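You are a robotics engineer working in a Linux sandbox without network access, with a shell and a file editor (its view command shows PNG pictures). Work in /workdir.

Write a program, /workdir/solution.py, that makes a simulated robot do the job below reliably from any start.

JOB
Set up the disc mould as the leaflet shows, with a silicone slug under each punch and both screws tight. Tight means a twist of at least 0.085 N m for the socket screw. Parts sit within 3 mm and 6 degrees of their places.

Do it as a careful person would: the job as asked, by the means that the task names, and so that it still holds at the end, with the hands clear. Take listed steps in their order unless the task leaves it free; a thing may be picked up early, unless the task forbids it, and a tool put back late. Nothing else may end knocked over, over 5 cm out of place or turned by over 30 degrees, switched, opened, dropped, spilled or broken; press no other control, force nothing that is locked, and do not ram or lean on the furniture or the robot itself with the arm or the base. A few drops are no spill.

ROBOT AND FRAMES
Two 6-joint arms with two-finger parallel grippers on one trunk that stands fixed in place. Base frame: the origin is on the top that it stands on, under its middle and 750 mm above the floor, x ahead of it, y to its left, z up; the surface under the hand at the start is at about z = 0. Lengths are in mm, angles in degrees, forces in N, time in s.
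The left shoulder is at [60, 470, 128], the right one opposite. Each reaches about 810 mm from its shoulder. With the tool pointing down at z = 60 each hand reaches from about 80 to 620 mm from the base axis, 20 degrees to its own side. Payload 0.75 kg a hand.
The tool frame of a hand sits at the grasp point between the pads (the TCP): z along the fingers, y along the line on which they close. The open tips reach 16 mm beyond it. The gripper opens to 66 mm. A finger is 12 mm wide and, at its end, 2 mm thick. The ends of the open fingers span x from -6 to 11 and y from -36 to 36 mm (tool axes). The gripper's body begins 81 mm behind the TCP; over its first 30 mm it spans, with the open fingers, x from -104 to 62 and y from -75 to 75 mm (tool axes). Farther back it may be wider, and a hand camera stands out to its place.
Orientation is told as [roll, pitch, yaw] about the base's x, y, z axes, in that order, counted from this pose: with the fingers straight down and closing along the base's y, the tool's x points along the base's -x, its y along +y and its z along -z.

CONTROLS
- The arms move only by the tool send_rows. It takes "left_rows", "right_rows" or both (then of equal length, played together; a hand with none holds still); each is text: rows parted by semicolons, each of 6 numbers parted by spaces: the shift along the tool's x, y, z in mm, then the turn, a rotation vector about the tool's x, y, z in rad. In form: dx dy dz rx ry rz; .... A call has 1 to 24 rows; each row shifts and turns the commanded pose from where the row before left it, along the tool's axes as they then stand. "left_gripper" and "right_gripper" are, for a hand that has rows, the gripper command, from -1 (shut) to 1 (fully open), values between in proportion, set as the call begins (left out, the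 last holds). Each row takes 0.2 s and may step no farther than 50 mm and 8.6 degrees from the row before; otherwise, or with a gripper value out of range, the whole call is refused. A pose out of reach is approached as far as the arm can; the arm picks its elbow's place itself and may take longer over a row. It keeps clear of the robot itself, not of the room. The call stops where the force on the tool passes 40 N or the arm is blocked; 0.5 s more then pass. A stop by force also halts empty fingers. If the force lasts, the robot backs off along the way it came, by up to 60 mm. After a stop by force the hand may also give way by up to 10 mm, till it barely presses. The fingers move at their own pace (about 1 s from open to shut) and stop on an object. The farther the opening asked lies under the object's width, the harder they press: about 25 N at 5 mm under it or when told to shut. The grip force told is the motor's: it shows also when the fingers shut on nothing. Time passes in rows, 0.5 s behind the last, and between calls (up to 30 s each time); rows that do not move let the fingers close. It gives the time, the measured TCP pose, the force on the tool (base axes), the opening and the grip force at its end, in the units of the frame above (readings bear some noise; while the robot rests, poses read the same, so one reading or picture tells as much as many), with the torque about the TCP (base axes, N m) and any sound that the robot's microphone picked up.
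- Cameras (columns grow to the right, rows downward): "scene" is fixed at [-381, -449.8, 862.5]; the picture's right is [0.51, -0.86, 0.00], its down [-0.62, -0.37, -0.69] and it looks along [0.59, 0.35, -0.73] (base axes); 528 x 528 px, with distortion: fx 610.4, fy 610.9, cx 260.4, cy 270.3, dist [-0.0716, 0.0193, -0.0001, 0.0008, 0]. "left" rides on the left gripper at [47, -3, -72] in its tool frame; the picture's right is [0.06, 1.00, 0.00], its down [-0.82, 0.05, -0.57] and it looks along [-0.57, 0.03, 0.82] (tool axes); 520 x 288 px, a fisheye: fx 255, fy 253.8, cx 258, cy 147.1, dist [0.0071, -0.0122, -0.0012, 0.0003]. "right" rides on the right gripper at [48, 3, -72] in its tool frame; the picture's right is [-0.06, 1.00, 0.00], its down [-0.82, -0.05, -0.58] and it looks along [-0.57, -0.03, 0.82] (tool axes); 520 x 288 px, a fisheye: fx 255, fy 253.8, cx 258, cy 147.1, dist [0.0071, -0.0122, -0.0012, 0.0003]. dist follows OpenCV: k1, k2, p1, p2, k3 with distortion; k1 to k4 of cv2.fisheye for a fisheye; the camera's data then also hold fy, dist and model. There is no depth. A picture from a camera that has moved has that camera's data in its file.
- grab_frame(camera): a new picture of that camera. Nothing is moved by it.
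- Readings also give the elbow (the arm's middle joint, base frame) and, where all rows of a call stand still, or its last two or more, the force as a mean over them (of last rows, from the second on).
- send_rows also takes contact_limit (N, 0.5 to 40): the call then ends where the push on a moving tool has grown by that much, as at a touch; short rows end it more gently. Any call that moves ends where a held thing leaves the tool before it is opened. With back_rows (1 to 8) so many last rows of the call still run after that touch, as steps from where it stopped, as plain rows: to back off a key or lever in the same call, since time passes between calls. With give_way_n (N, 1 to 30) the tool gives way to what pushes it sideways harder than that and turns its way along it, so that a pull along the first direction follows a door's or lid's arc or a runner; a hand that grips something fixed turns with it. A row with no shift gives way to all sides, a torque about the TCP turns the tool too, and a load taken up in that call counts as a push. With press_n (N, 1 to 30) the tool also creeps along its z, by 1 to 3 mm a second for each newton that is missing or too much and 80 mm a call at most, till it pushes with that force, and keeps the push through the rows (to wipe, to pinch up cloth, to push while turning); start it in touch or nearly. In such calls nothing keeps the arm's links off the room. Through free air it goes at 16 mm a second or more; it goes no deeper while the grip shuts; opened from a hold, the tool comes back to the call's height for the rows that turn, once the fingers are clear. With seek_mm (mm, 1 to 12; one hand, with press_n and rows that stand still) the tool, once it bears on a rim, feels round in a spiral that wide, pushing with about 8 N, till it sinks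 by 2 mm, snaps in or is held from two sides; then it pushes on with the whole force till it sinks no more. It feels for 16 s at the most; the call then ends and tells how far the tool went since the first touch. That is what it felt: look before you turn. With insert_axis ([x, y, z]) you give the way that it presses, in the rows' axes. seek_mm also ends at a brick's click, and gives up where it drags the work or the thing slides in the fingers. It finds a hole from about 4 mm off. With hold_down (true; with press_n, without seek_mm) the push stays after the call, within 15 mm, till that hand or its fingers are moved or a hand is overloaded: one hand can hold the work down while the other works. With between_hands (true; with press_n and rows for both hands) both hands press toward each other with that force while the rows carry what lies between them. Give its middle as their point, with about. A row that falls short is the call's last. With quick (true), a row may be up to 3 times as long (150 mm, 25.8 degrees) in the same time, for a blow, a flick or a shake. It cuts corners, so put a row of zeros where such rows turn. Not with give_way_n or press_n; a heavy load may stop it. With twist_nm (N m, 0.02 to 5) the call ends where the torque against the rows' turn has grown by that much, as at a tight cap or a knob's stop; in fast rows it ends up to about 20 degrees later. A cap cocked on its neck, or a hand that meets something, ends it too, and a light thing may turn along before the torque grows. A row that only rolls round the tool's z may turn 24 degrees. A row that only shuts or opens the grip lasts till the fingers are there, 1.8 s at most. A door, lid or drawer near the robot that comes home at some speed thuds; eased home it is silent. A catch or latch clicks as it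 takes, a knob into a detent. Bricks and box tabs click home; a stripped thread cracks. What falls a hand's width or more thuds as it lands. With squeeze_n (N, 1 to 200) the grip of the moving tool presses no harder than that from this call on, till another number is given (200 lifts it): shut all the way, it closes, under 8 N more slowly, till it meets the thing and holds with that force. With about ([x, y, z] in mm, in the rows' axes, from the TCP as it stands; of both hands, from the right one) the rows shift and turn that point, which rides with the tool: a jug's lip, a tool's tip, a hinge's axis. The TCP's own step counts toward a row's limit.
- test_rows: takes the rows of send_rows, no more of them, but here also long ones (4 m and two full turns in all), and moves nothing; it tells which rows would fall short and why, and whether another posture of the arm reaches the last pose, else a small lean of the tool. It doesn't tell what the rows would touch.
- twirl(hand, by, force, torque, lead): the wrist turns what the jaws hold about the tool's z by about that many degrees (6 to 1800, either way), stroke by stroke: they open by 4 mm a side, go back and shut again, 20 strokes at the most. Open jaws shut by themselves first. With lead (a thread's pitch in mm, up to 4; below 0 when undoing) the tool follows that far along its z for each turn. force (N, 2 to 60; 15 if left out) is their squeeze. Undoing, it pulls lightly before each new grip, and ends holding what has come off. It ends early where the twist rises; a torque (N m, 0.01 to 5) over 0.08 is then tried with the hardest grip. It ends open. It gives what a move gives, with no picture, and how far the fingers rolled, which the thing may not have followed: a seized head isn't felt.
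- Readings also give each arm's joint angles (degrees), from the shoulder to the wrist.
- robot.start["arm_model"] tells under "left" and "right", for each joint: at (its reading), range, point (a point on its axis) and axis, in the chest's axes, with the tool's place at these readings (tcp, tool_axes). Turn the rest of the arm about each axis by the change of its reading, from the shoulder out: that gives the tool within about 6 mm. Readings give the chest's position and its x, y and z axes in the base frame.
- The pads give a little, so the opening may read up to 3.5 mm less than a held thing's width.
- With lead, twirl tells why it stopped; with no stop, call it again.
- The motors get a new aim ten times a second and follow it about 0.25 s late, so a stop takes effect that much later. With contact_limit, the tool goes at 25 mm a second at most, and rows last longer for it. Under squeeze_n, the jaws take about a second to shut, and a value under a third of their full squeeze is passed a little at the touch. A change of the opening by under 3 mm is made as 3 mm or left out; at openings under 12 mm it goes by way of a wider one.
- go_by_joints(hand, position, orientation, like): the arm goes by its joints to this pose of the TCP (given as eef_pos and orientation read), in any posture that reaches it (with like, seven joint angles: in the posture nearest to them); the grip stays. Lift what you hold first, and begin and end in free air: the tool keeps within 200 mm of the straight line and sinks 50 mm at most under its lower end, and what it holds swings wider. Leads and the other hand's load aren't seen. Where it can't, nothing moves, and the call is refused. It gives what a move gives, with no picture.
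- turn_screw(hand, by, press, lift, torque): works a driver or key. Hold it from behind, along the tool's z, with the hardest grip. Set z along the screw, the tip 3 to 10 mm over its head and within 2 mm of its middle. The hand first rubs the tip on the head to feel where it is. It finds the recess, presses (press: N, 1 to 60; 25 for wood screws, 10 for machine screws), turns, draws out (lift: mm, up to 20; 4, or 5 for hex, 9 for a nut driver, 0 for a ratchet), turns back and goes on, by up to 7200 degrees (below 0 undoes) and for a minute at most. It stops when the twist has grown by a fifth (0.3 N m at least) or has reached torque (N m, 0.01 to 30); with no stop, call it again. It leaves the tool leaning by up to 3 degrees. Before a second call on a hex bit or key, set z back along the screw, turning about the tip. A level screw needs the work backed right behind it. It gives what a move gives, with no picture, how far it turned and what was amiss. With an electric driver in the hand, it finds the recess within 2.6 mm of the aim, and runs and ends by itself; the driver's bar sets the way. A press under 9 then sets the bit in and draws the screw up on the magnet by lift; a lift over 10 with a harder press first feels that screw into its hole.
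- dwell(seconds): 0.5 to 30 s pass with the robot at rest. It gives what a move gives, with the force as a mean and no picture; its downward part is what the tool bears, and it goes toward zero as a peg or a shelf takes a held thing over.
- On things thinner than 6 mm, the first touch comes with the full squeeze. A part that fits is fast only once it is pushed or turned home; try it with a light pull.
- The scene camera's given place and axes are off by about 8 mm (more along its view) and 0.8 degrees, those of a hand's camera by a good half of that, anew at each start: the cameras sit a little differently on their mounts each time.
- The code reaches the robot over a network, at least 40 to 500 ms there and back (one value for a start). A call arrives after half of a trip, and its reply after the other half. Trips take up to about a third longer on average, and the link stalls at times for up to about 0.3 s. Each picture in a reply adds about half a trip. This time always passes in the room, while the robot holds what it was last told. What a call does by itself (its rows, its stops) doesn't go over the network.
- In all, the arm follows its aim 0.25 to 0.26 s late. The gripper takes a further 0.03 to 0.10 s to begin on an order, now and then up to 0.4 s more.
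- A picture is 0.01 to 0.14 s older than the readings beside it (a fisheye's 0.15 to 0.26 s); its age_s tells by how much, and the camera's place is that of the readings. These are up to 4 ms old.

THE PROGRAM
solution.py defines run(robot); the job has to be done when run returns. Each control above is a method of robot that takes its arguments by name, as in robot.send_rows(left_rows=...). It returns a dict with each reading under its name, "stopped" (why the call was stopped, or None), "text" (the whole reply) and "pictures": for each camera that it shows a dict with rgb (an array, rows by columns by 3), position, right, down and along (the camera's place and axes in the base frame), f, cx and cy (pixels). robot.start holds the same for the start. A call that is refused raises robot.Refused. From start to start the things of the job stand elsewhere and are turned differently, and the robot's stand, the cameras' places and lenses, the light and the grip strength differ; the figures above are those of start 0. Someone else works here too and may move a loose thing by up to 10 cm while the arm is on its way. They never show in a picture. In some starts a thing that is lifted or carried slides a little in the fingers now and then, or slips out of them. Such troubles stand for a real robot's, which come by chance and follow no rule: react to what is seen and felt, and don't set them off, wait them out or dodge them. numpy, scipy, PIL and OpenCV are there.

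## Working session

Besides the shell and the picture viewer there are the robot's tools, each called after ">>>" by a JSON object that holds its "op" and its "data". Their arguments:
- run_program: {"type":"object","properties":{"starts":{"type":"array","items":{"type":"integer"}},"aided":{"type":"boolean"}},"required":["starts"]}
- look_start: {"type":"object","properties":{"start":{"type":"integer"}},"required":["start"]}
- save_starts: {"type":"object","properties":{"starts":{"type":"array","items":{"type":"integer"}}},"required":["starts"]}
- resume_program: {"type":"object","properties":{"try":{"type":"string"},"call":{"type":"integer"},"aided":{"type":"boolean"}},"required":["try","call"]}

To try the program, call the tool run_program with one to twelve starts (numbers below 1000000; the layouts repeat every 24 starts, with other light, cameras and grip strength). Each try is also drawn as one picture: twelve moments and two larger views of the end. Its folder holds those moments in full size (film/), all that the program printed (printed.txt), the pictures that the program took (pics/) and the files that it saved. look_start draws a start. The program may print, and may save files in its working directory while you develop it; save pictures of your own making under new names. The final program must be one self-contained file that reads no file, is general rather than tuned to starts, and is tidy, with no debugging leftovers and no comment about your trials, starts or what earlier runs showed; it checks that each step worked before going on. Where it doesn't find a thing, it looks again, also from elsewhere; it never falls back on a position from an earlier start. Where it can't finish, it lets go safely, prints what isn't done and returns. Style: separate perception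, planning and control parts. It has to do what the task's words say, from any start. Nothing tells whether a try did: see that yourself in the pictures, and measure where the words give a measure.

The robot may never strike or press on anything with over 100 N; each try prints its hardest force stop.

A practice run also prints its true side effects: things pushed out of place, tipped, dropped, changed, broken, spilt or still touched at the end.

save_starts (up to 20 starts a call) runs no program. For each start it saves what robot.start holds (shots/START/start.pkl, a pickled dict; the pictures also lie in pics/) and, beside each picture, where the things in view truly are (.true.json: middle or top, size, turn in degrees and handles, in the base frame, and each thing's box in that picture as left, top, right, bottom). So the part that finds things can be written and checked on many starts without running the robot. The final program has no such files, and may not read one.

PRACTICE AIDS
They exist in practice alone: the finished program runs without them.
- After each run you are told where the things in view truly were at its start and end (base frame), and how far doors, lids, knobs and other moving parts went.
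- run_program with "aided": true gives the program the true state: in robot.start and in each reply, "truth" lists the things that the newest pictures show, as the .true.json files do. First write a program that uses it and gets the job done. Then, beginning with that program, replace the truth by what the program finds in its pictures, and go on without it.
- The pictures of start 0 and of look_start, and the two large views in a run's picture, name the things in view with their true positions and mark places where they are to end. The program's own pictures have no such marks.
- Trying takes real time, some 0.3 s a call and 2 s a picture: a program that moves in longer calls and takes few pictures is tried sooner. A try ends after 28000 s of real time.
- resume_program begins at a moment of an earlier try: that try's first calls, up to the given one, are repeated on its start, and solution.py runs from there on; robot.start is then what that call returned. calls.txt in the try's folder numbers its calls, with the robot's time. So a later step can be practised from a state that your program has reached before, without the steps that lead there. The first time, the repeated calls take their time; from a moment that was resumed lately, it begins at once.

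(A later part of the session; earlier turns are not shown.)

```bash
cd /workdir && cat build.sh && wc -l src/*.py dev/*.py && ls runs | tail -30
```

```text
#!/bin/bash
# usage: build.sh [dev script]  -> solution.py
cd /workdir
if [ -n "$1" ]; then cat src/[0-8]*.py dev/devlib.py "$1" > solution.py; else cat src/*.py > solution.py; fi
python -m py_compile solution.py && wc -l solution.py
    81 src/00_head.py
   242 src/10_shapes.py
   151 src/20_picture.py
   115 src/22_calib.py
   132 src/24_find.py
   218 src/26_bench.py
    81 src/30_kin.py
   246 src/32_plan.py
   154 src/50_hand.py
    93 src/52_insert.py
   328 src/60_fitter.py
    14 src/70_job.py
    34 dev/base0.py
    40 dev/base1.py
    31 dev/base2.py
    48 dev/bol.py
    18 dev/common.py
    27 dev/cover.py
    23 dev/cstat.py
    43 dev/devlib.py
    38 dev/e1.py
    16 dev/e10.py
    40 dev/e11.py
    22 dev/e12.py
    21 dev/e13.py
    31 dev/e14.py
    20 dev/e2.py
    29 dev/e3.py
    62 dev/e4.py
    63 dev/e4lib.py
    18 dev/e5.py
    20 dev/e6.py
    18 dev/e7.py
    29 dev/e8.py
    25 dev/e9.py
    55 dev/fing.py
    23 dev/kin.py
    21 dev/lagview.py
    44 dev/meas.py
    50 dev/off.py
     9 dev/r1.py
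    18 dev/r2.py
    37 dev/survey_dev.py
    25 dev/t1.py
    28 dev/t2.py
    33 dev/util.py
    67 dev/vis0.py
  2981 total
022_start0
023_start1
023_start10
023_start11
023_start12
023_start2
023_start3
023_start4
023_start5
023_start6
023_start7
023_start8
023_start9
024_start4
025_start4
026_start1
026_start10
026_start11
026_start12
026_start2
026_start3
026_start4
026_start5
026_start6
026_start7
026_start8
026_start9
027_start4
028_start4
029_start4
```

```bash
cd /workdir && cat src/00_head.py src/10_shapes.py src/20_picture.py
```

```text
"""Sets up the disc mould: inserts, retainer plate, screws, slugs, punches, pillars, press plate, thermometer.

Parts of the file:
  shapes      what the parts and the robot measure
  perception  shapes fitted to the pictures of the hand cameras, and the arms calibrated from them
  planning    kinematics, clearances, choice of grasps and paths
  control     moves, grips and insertions
  job         the leaflet's steps, each one checked

Lengths are in mm. Poses are 4 x 4 matrices; a_b is the pose of frame b in frame a.
"""
import copy
import itertools
from dataclasses import dataclass, field

import cv2
import numpy as np
from numpy.linalg import inv, norm
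from scipy.spatial.transform import Rotation

UP = np.array([0.0, 0.0, 1.0])
TOOL_DOWN = np.diag([-1.0, 1.0, -1.0])


class Trouble(Exception):
    """A step did not work."""


def pose(position=(0, 0, 0), rotation=None):
    matrix = np.eye(4)
    matrix[:3, 3] = position
    if rotation is not None:
        matrix[:3, :3] = rotation
    return matrix


def turn(rotvec):
    return cv2.Rodrigues(np.array(rotvec, float))[0]


def rotvec_of(rotation):
    return Rotation.from_matrix(rotation).as_rotvec()


def flat_pose(x, y, yaw=0.0, z=0.0):
    """An upright pose; yaw in degrees."""
    return pose((x, y, z), turn(UP * np.radians(yaw)))


def yaw_of(matrix):
    return np.degrees(np.arctan2(matrix[1, 0], matrix[0, 0]))


def tilt_of(matrix):
    return np.degrees(np.arccos(np.clip(matrix[2, 2], -1, 1)))


def wrap(degrees, period=360.0):
    return (degrees + period / 2) % period - period / 2


def step_pose(step):
    """The pose of a shift and a rotation vector."""
    return pose(step[:3], turn(step[3:6]))


def step_of(matrix):
    return np.r_[matrix[:3, 3], rotvec_of(matrix[:3, :3])]


def pose_gap(a, b):
    """Shift and turn, in their parent's axes, that take pose b to pose a."""
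    return np.r_[a[:3, 3] - b[:3, 3], rotvec_of(a[:3, :3] @ b[:3, :3].T)]


def shifted(matrix, shift):
    return pose(shift) @ matrix


def carry(matrix, points):
    return np.asarray(points, float) @ matrix[:3, :3].T + matrix[:3, 3]


# ======================================================================================================
# Shapes
# ======================================================================================================

def ring(x, y, z, radius, count):
    """Points and tangents of a level circle."""
    angle = (np.arange(count) + 0.5) * 2 * np.pi / count
    cos, sin, one = np.cos(angle), np.sin(angle), np.ones(count)
    return np.c_[x + radius * cos, y + radius * sin, z * one], np.c_[-sin, cos, 0 * one]


def line(start, end, count):
    """Points and tangents of a straight edge."""
    start, span = np.array(start, float), np.subtract(end, start, dtype=float)
    share = (np.arange(count) + 0.5) / count
    return start + share[:, None] * span, np.tile(span / norm(span), (count, 1))


def join(curves):
    return np.vstack([c[0] for c in curves]), np.vstack([c[1] for c in curves])


def sight_span(start, end, low, high):
    """The shares of sight lines, from start to end, between which one coordinate lies within low..high."""
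    run = np.where(np.abs(end - start) < 1e-9, 1e-9, end - start)
    a, b = (low - start) / run, (high - start) / run
    return np.minimum(a, b), np.maximum(a, b)


@dataclass(frozen=True)
class Round:
    """A turned part, standing on z = 0: cylinders (radius, from z, to z), and the radius of a bore in its top."""
    name: str
    colour: str
    steps: tuple
    bore: float = 0.0

    @property
    def height(self):
        return self.steps[-1][2]

    @property
    def radius(self):
        return max(step[0] for step in self.steps)

    def top_edges(self):
        radii = [r for r in (self.steps[-1][0], self.bore) if r]
        return join([ring(0, 0, self.height, r, 24) for r in radii])

    def edges(self, eye):
        """The edges that an eye at this place of the part's frame can see."""
        curves = [ring(0, 0, self.height, self.bore, 36)] if self.bore else []
        bearing, distance = np.arctan2(eye[1], eye[0]), norm(eye[:2])
        for radius, low, high in self.steps:
            count = int(np.clip(4 * radius, 20, 48))
            curves += [ring(0, 0, low, radius, count), ring(0, 0, high, radius, count)]
            if distance > 1.3 * radius:
                for angle in bearing + np.arccos(radius / distance) * np.array([-1, 1]):
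                    x, y = radius * np.cos(angle), radius * np.sin(angle)
                    curves.append(line((x, y, low), (x, y, high), int(np.clip((high - low) / 2.5, 2, 30))))
        points, tangents = join(curves)
        seen = ~self.hides(points, eye, -0.05)
        return points[seen], tangents[seen]

    def hides(self, points, eye, swell):
        hidden = np.zeros(len(points), bool)
        run = (eye - points)[:, :2]
        nearest = -(points[:, :2] * run).sum(1) / ((run ** 2).sum(1) + 1e-9)
        for radius, low, high in self.steps:
            first, last = sight_span(points[:, 2], eye[2], low - swell, high + swell)
            first, last = np.maximum(first, 0), np.minimum(last, 1)
            share = np.clip(nearest, first, np.maximum(first, last))
            hidden |= (first < last) & (norm(points[:, :2] + share[:, None] * run, axis=1) < radius + swell)
        return hidden

    def face(self):
        """Points of the top face."""
        outer = self.steps[-1][0]
        radii = [(outer + self.bore) / 2] if self.bore else [0.3 * outer, 0.65 * outer]
        return join([ring(0, 0, self.height, r, 16) for r in radii])[0]

    def surround(self, margin):
        """Points of the ground around it."""
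        return ring(0, 0, 0, self.radius + margin, 24)[0]

    def skin(self):
        """Points all over it."""
        return np.vstack([ring(0, 0, z, r, 8)[0] for r, low, high in self.steps
                          for z in np.linspace(low, high, int((high - low) / 15) + 2)])

    def distance(self, points):
        out = norm(points[:, :2], axis=1)
        return np.min([np.hypot(np.maximum(out - r, 0), np.maximum(np.maximum(low - points[:, 2], points[:, 2] - high), 0))
                       for r, low, high in self.steps], axis=0)


@dataclass(frozen=True)
class Block:
    """A flat part, lying on z = 0 about its middle, with holes (x, y, radius) in its top."""
    name: str
    colour: str
    length: float
    width: float
    height: float
    holes: tuple = ()

    def corners(self, z, margin=0.0):
        x, y = self.length / 2 + margin, self.width / 2 + margin
        return np.array([(x, y, z), (-x, y, z), (-x, -y, z), (x, -y, z)])

    def rim(self, z, spacing, margin=0.0):
        corners = self.corners(z, margin)
        return [line(a, b, int(norm(b - a) / spacing) + 1) for a, b in zip(corners, np.roll(corners, -1, 0))]

    def top_edges(self):
        return join(self.rim(self.height, 8) + [ring(x, y, self.height, r, 16) for x, y, r in self.holes if r > 5])

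    def edges(self, eye):
        return join(self.rim(self.height, 3.5)
                    + [ring(x, y, self.height, r, int(np.clip(3.5 * r, 12, 40))) for x, y, r in self.holes])

    def hides(self, points, eye, swell):
        half = np.array([self.length, self.width, self.height]) / 2
        middle = UP * half
        first, last = sight_span(points, eye, middle - half - swell, middle + half + swell)
        return np.maximum(first.max(1), 0) < np.minimum(last.min(1), 1)

    def face(self):
        x, y = np.meshgrid(np.linspace(-0.46, 0.46, 13) * self.length, np.linspace(-0.38, 0.38, 4) * self.width)
        points = np.c_[x.ravel(), y.ravel(), np.full(x.size, self.height)]
        for x, y, radius in self.holes:
            points = points[norm(points[:, :2] - (x, y), axis=1) > radius + 2]
        return points

    def surround(self, margin):
        return join(self.rim(0, 15, margin))[0]

    def skin(self):
        return join(self.rim(0, 20) + self.rim(self.height, 20) + [(self.corners(0), self.corners(0))])[0]

    def distance(self, points):
        half = np.array([self.length, self.width, self.height]) / 2
        return norm(np.maximum(np.abs(points - UP * half) - half, 0), axis=1)


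@dataclass(frozen=True)
class Stack:
    """Things that are put together and seen as one."""
    members: tuple

    def edges(self, eye):
        curves = []
        for member in self.members:
            points, tangents = member.shape.edges(carry(inv(member.pose), eye))
            points, tangents = carry(member.pose, points), tangents @ member.pose[:3, :3].T
            seen = ~hidden_by([other for other in self.members if other is not member], points, eye)
            curves.append((points[seen], tangents[seen]))
        return join(curves)


def hidden_by(things, points, eye):
    hidden = np.zeros(len(points), bool)
    for thing in things:
        own = inv(thing.pose)
        hidden |= thing.shape.hides(carry(own, points), carry(own, eye), 0.7)
    return hidden


def holes(places, radius, shift=0.0):
    return tuple((x + shift, y, radius) for x, y in places)


# Places in the bolster's frame; its x runs toward the thermometer's end.
POCKETS = ((-48.0, 0.0), (-12.0, 0.0), (24.0, 0.0))
SCREW_HOLES = ((-80.0, -13.0), (56.0, 13.0))
PILLAR_HOLES = ((-80.0, 13.0), (56.0, -13.0))
THERMOMETER_HOLE = (88.0, 0.0)
PLATE_MIDDLE = (-12.0, 0.0)

BOLSTER = Block("bolster", "steel", 200.0, 66.0, 28.0, holes(POCKETS, 15.2) + holes(PILLAR_HOLES, 6.1)
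                + holes(SCREW_HOLES, 2.6) + holes([THERMOMETER_HOLE], 3.0))
RETAINER = Block("retainer plate", "red", 160.0, 50.0, 12.0, holes(POCKETS, 12.9, 12) + holes(PILLAR_HOLES, 6.6, 12)
                 + holes(SCREW_HOLES, 3.4, 12))
PRESS_PLATE = Block("press plate", "blue", 160.0, 50.0, 12.0, holes(PILLAR_HOLES, 6.8, 12))
RACK = Block("rack", "beige", 240.0, 40.0, 26.0)
INSERT = Round("insert", "steel", ((14.75, 0.0, 18.3), (12.25, 18.3, 39.6)), bore=9.0)
SLUG = Round("slug", "white", ((8.3, 1.0, 10.3),))
PUNCH = Round("punch", "brass", ((8.4, 0.0, 16.0), (11.95, 16.0, 26.7)))
SCREW = Round("screw", "black", ((2.5, 0.0, 19.0), (4.65, 19.0, 26.0)))
PILLAR = Round("pillar", "steel", ((5.85, 0.0, 79.3),))
THERMOMETER = Round("thermometer", "white", ((2.9, 0.0, 37.5), (14.6, 37.5, 46.5)))
KEY_STAND = Block("key's stand", "beige", 60.0, 45.0, 18.0)
KEY_ROOM = Block("hex key", "black", 130.0, 50.0, 23.0)
RACK_SLOTS = ((SCREW, -99.5, 13.0), (SCREW, -57.5, 13.0), (PILLAR, -10.0, 4.0), (PILLAR, 40.0, 4.0),
              (THERMOMETER, 98.0, 4.0))
LEAFLET_WIDTH, LEAFLET_HEIGHT, LEAFLET_LEAN = 400.0, 300.0, 22.0

# The point of the tool, between the fingertips, at which parts are gripped.
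PINCH = np.array([3.0, 0.0, 15.5])


class Fingers:
    """The fingers in the tool's frame. Their y is counted outward from the half opening."""

    TIP_NEAR = np.array([8.47, 0.22, 16.7])
    TIP_FAR = np.array([-1.52, -0.09, 15.76])
    ROOT_FAR = np.array([-21.83, 5.59, -40.0])
    BACK_NEAR = np.array([17.15, 22.87, -30.0])

    def __init__(self, opening):
        self.opening = opening

    def both(self, points):
        return [np.multiply(points, (1, side, 1)) + (0, side * self.opening / 2, 0) for side in (-1, 1)]

    def edges(self, eye):
        curves = []
        for near, far, root, back in self.both([self.TIP_NEAR, self.TIP_FAR, self.ROOT_FAR, self.BACK_NEAR]):
            curves += [line(0.85 * near + 0.15 * far, 0.15 * near + 0.85 * far, 8), line(far, root, 30),
                       line(near, 0.4 * near + 0.6 * back, 24)]
        return join(curves)

    def outlines(self):
        """For each finger, its outline from the back over the tip to the root."""
        near, far, root, back = self.TIP_NEAR, self.TIP_FAR, self.ROOT_FAR, self.BACK_NEAR
        return self.both([back, (back + near) / 2, near, far, (far + root) / 2, root, 1.3 * root - 0.3 * far])


@dataclass(eq=False)
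class Thing:
    """A shape at a pose."""
    shape: object
    pose: np.ndarray

    @property
    def place(self):
        return self.pose[:3, 3]

    def seen_from(self, frame):
        return Thing(self.shape, inv(frame) @ self.pose)


# ======================================================================================================
# Perception: pictures, and shapes fitted to their edges
# ======================================================================================================

class Picture:
    """A picture of a hand camera, with the arm's joints and the fingers' opening at that moment."""

    def __init__(self, data, side, joints, opening):
        self.side, self.joints, self.opening = side, joints, opening
        self.focal = np.array([data["f"], data["fy"]])
        self.centre = np.array([data["cx"], data["cy"]])
        self.distortion = np.asarray(data["dist"], float)
        self.rgb = cv2.GaussianBlur(np.asarray(data["rgb"], np.float32), (0, 0), 0.7)
        rows, columns = self.rgb.shape[:2]
        self.lens = np.zeros((rows, columns), np.uint8)
        cv2.circle(self.lens, (columns // 2, rows // 2), columns // 2 - 4, 1, -1)
        self.lens[:3] = self.lens[-3:] = 0
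        self.clear = self.lens

    def bend(self, angle):
        k, square = self.distortion, angle ** 2
        return 1 + square * (k[0] + square * (k[1] + square * (k[2] + square * k[3])))

    def project(self, points):
        out = np.hypot(points[..., 0], points[..., 1]) + 1e-9
        angle = np.minimum(np.arctan2(out, points[..., 2]), 1.6)
        return self.centre + self.focal * points[..., :2] * (angle * self.bend(angle) / out)[..., None]

    def rays(self, pixels):
        flat = (pixels - self.centre) / self.focal
        bent = norm(flat, axis=-1, keepdims=True) + 1e-9
        angle = bent
        for _ in range(5):
            angle = bent / self.bend(angle)
        return np.concatenate([flat / bent * np.sin(angle), np.cos(angle)], axis=-1)

    def mask_fingers(self, tool_camera):
        covered = np.zeros_like(self.lens)
        rows, columns = covered.shape
        for outline, edge in zip(Fingers(self.opening).outlines(), (-40, columns + 40)):
            pixels = self.project(carry(inv(tool_camera), outline))
            knuckle = pixels[0, 1] - 14
            pixels = np.r_[pixels, [(edge, rows + 100), (edge, knuckle), (pixels[0, 0], knuckle)]]
            cv2.fillPoly(covered, [np.round(pixels).astype(np.int32)], 1)
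        self.clear = self.lens * (cv2.dilate(covered, np.ones((5, 5))) == 0)

    def shows(self, pixels):
        column, row = np.round(pixels[..., 0]).astype(int), np.round(pixels[..., 1]).astype(int)
        rows, columns = self.clear.shape
        return self.clear[np.clip(row, 0, rows - 1), np.clip(column, 0, columns - 1)] > 0

    def sample(self, pixels, image=None):
        """Values at pixels, which come as rows of points."""
        pixels = np.asarray(pixels, np.float32)
        return cv2.remap(self.rgb if image is None else image, pixels[..., 0], pixels[..., 1], cv2.INTER_CUBIC,
                         borderMode=cv2.BORDER_REPLICATE)

    def edges_across(self, pixels, normals, reach, keep=3):
        """Offsets along the normals, and strengths (0 to 1), of the strongest edges near each pixel."""
        offsets = np.arange(-np.ceil(reach) - 1, np.ceil(reach) + 1.01, 0.5)
        tangents = normals[:, ::-1] * (1, -1)
        profile = np.mean([self.sample((pixels + side * tangents)[:, None] + offsets[:, None] * normals[:, None])
                           for side in (-1, 0, 1)], axis=0)
        slope = norm(profile[:, 2:] - profile[:, :-2], axis=2)
        before, here, after = slope[:, :-2], slope[:, 1:-1], slope[:, 2:]
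        peaks = np.where((here > before) & (here >= after), here, 0)
        within = np.clip(0.5 * (before - after) / np.minimum(before - 2 * here + after, -1e-6), -0.5, 0.5)
        best = np.argsort(-peaks, axis=1)[:, :keep]
        strength = np.take_along_axis(peaks, best, 1) ** 2
        return offsets[2:-2][best] + 0.5 * np.take_along_axis(within, best, 1), strength / (strength + 7.0 ** 2)


@dataclass
class Fit:
    """A part's pose in the camera's frame. The information is that of a small step in the part's own frame."""
    pose: np.ndarray
    score: float = 0.0
    seen: float = 0.0
    information: np.ndarray = field(default_factory=lambda: np.zeros((6, 6)))


def spread(shift, degrees):
    """The covariance of a small step, from standard deviations."""
    return np.diag(np.r_[np.broadcast_to(shift, 3), np.radians(np.broadcast_to(degrees, 3))] ** 2)


def adjoint(a_b):
    """Maps a small step in frame b to the same motion as a step in frame a."""
    rotation = a_b[:3, :3]
    return np.block([[rotation, np.cross(a_b[:3, 3], rotation.T).T], [np.zeros((3, 3)), rotation]])


def spread_in(a_b, covariance):
    """A covariance given in frame b, seen in frame a."""
    return adjoint(a_b) @ covariance @ adjoint(a_b).T


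def visible_edges(picture, shape, camera_part, blockers):
    """The shape's edge points that the picture shows, their pixels and normals, and their share of all its edges."""
    part_camera = inv(camera_part)
    points, tangents = shape.edges(part_camera[:3, 3])
    in_camera = carry(camera_part, points)
    pixels = picture.project(in_camera)
    seen = picture.shows(pixels) & ~hidden_by(blockers, in_camera, np.zeros(3))
    along = picture.project(carry(camera_part, points[seen] + 0.1 * tangents[seen])) - pixels[seen]
    normals = along[:, ::-1] * (1, -1) / (norm(along, axis=1, keepdims=True) + 1e-12)
    return points[seen], pixels[seen], normals, seen.mean()


COARSE = (7.0, 5.0, 3.5, 2.2, 1.4, 1.0, 0.8)
FINE = (3.0, 2.0, 1.3, 0.9, 0.8)


def fit_shape(picture, shape, guess, covariance, widths=FINE, blockers=(), start=None):
    """Moves a shape from its guessed pose until its edges lie on the picture's, searching ever more narrowly.

    The covariance tells how far the guess may be off. Blockers are things in the camera's frame that hide edges.
    """
    current, prior = guess if start is None else start, inv(covariance)
    nudges = np.array([0.01] * 3 + [1e-4] * 3)
    for width in widths:
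        points, pixels, normals, seen = visible_edges(picture, shape, current, blockers)
        if len(points) < 10:
            return Fit(current)
        offsets, strength = picture.edges_across(pixels, normals, max(3.0, 2 * width))

        def slide(at):
            return ((picture.project(carry(at, points)) - pixels) * normals).sum(1)

        slopes = np.stack([slide(current @ step_pose(step)) for step in np.diag(nudges)], 1) / nudges
        for _ in range(3):
            misses = offsets - slide(current)[:, None]
            weights = strength * np.exp(-0.5 * (misses / width) ** 2)
            weights /= (weights.sum(1, keepdims=True) + 0.15) * (1.5 * width) ** 2
            information = slopes.T @ (slopes * weights.sum(1)[:, None])
            pull = slopes.T @ (weights * misses).sum(1) - prior @ step_of(inv(guess) @ current)
            current = current @ step_pose(np.linalg.solve(information + prior, pull))
    return Fit(current, (strength * np.exp(-0.5 * misses ** 2)).max(1).mean(), seen, information)


def fit_around(picture, shape, guess, covariance, offsets, widths=FINE, blockers=()):
    """The best fit among those that start from these offsets of the guess, given in the part's frame."""
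    fits = [fit_shape(picture, shape, guess, covariance, widths, blockers, guess @ offset) for offset in offsets]
    return max(fits, key=lambda fit: fit.score * min(fit.seen, 0.5))


def star(radius, count=6):
    """No shift, and shifts of this length in all level directions."""
    return [pose()] + [pose(shift) for shift in ring(0, 0, 0, radius, count)[0]]
```

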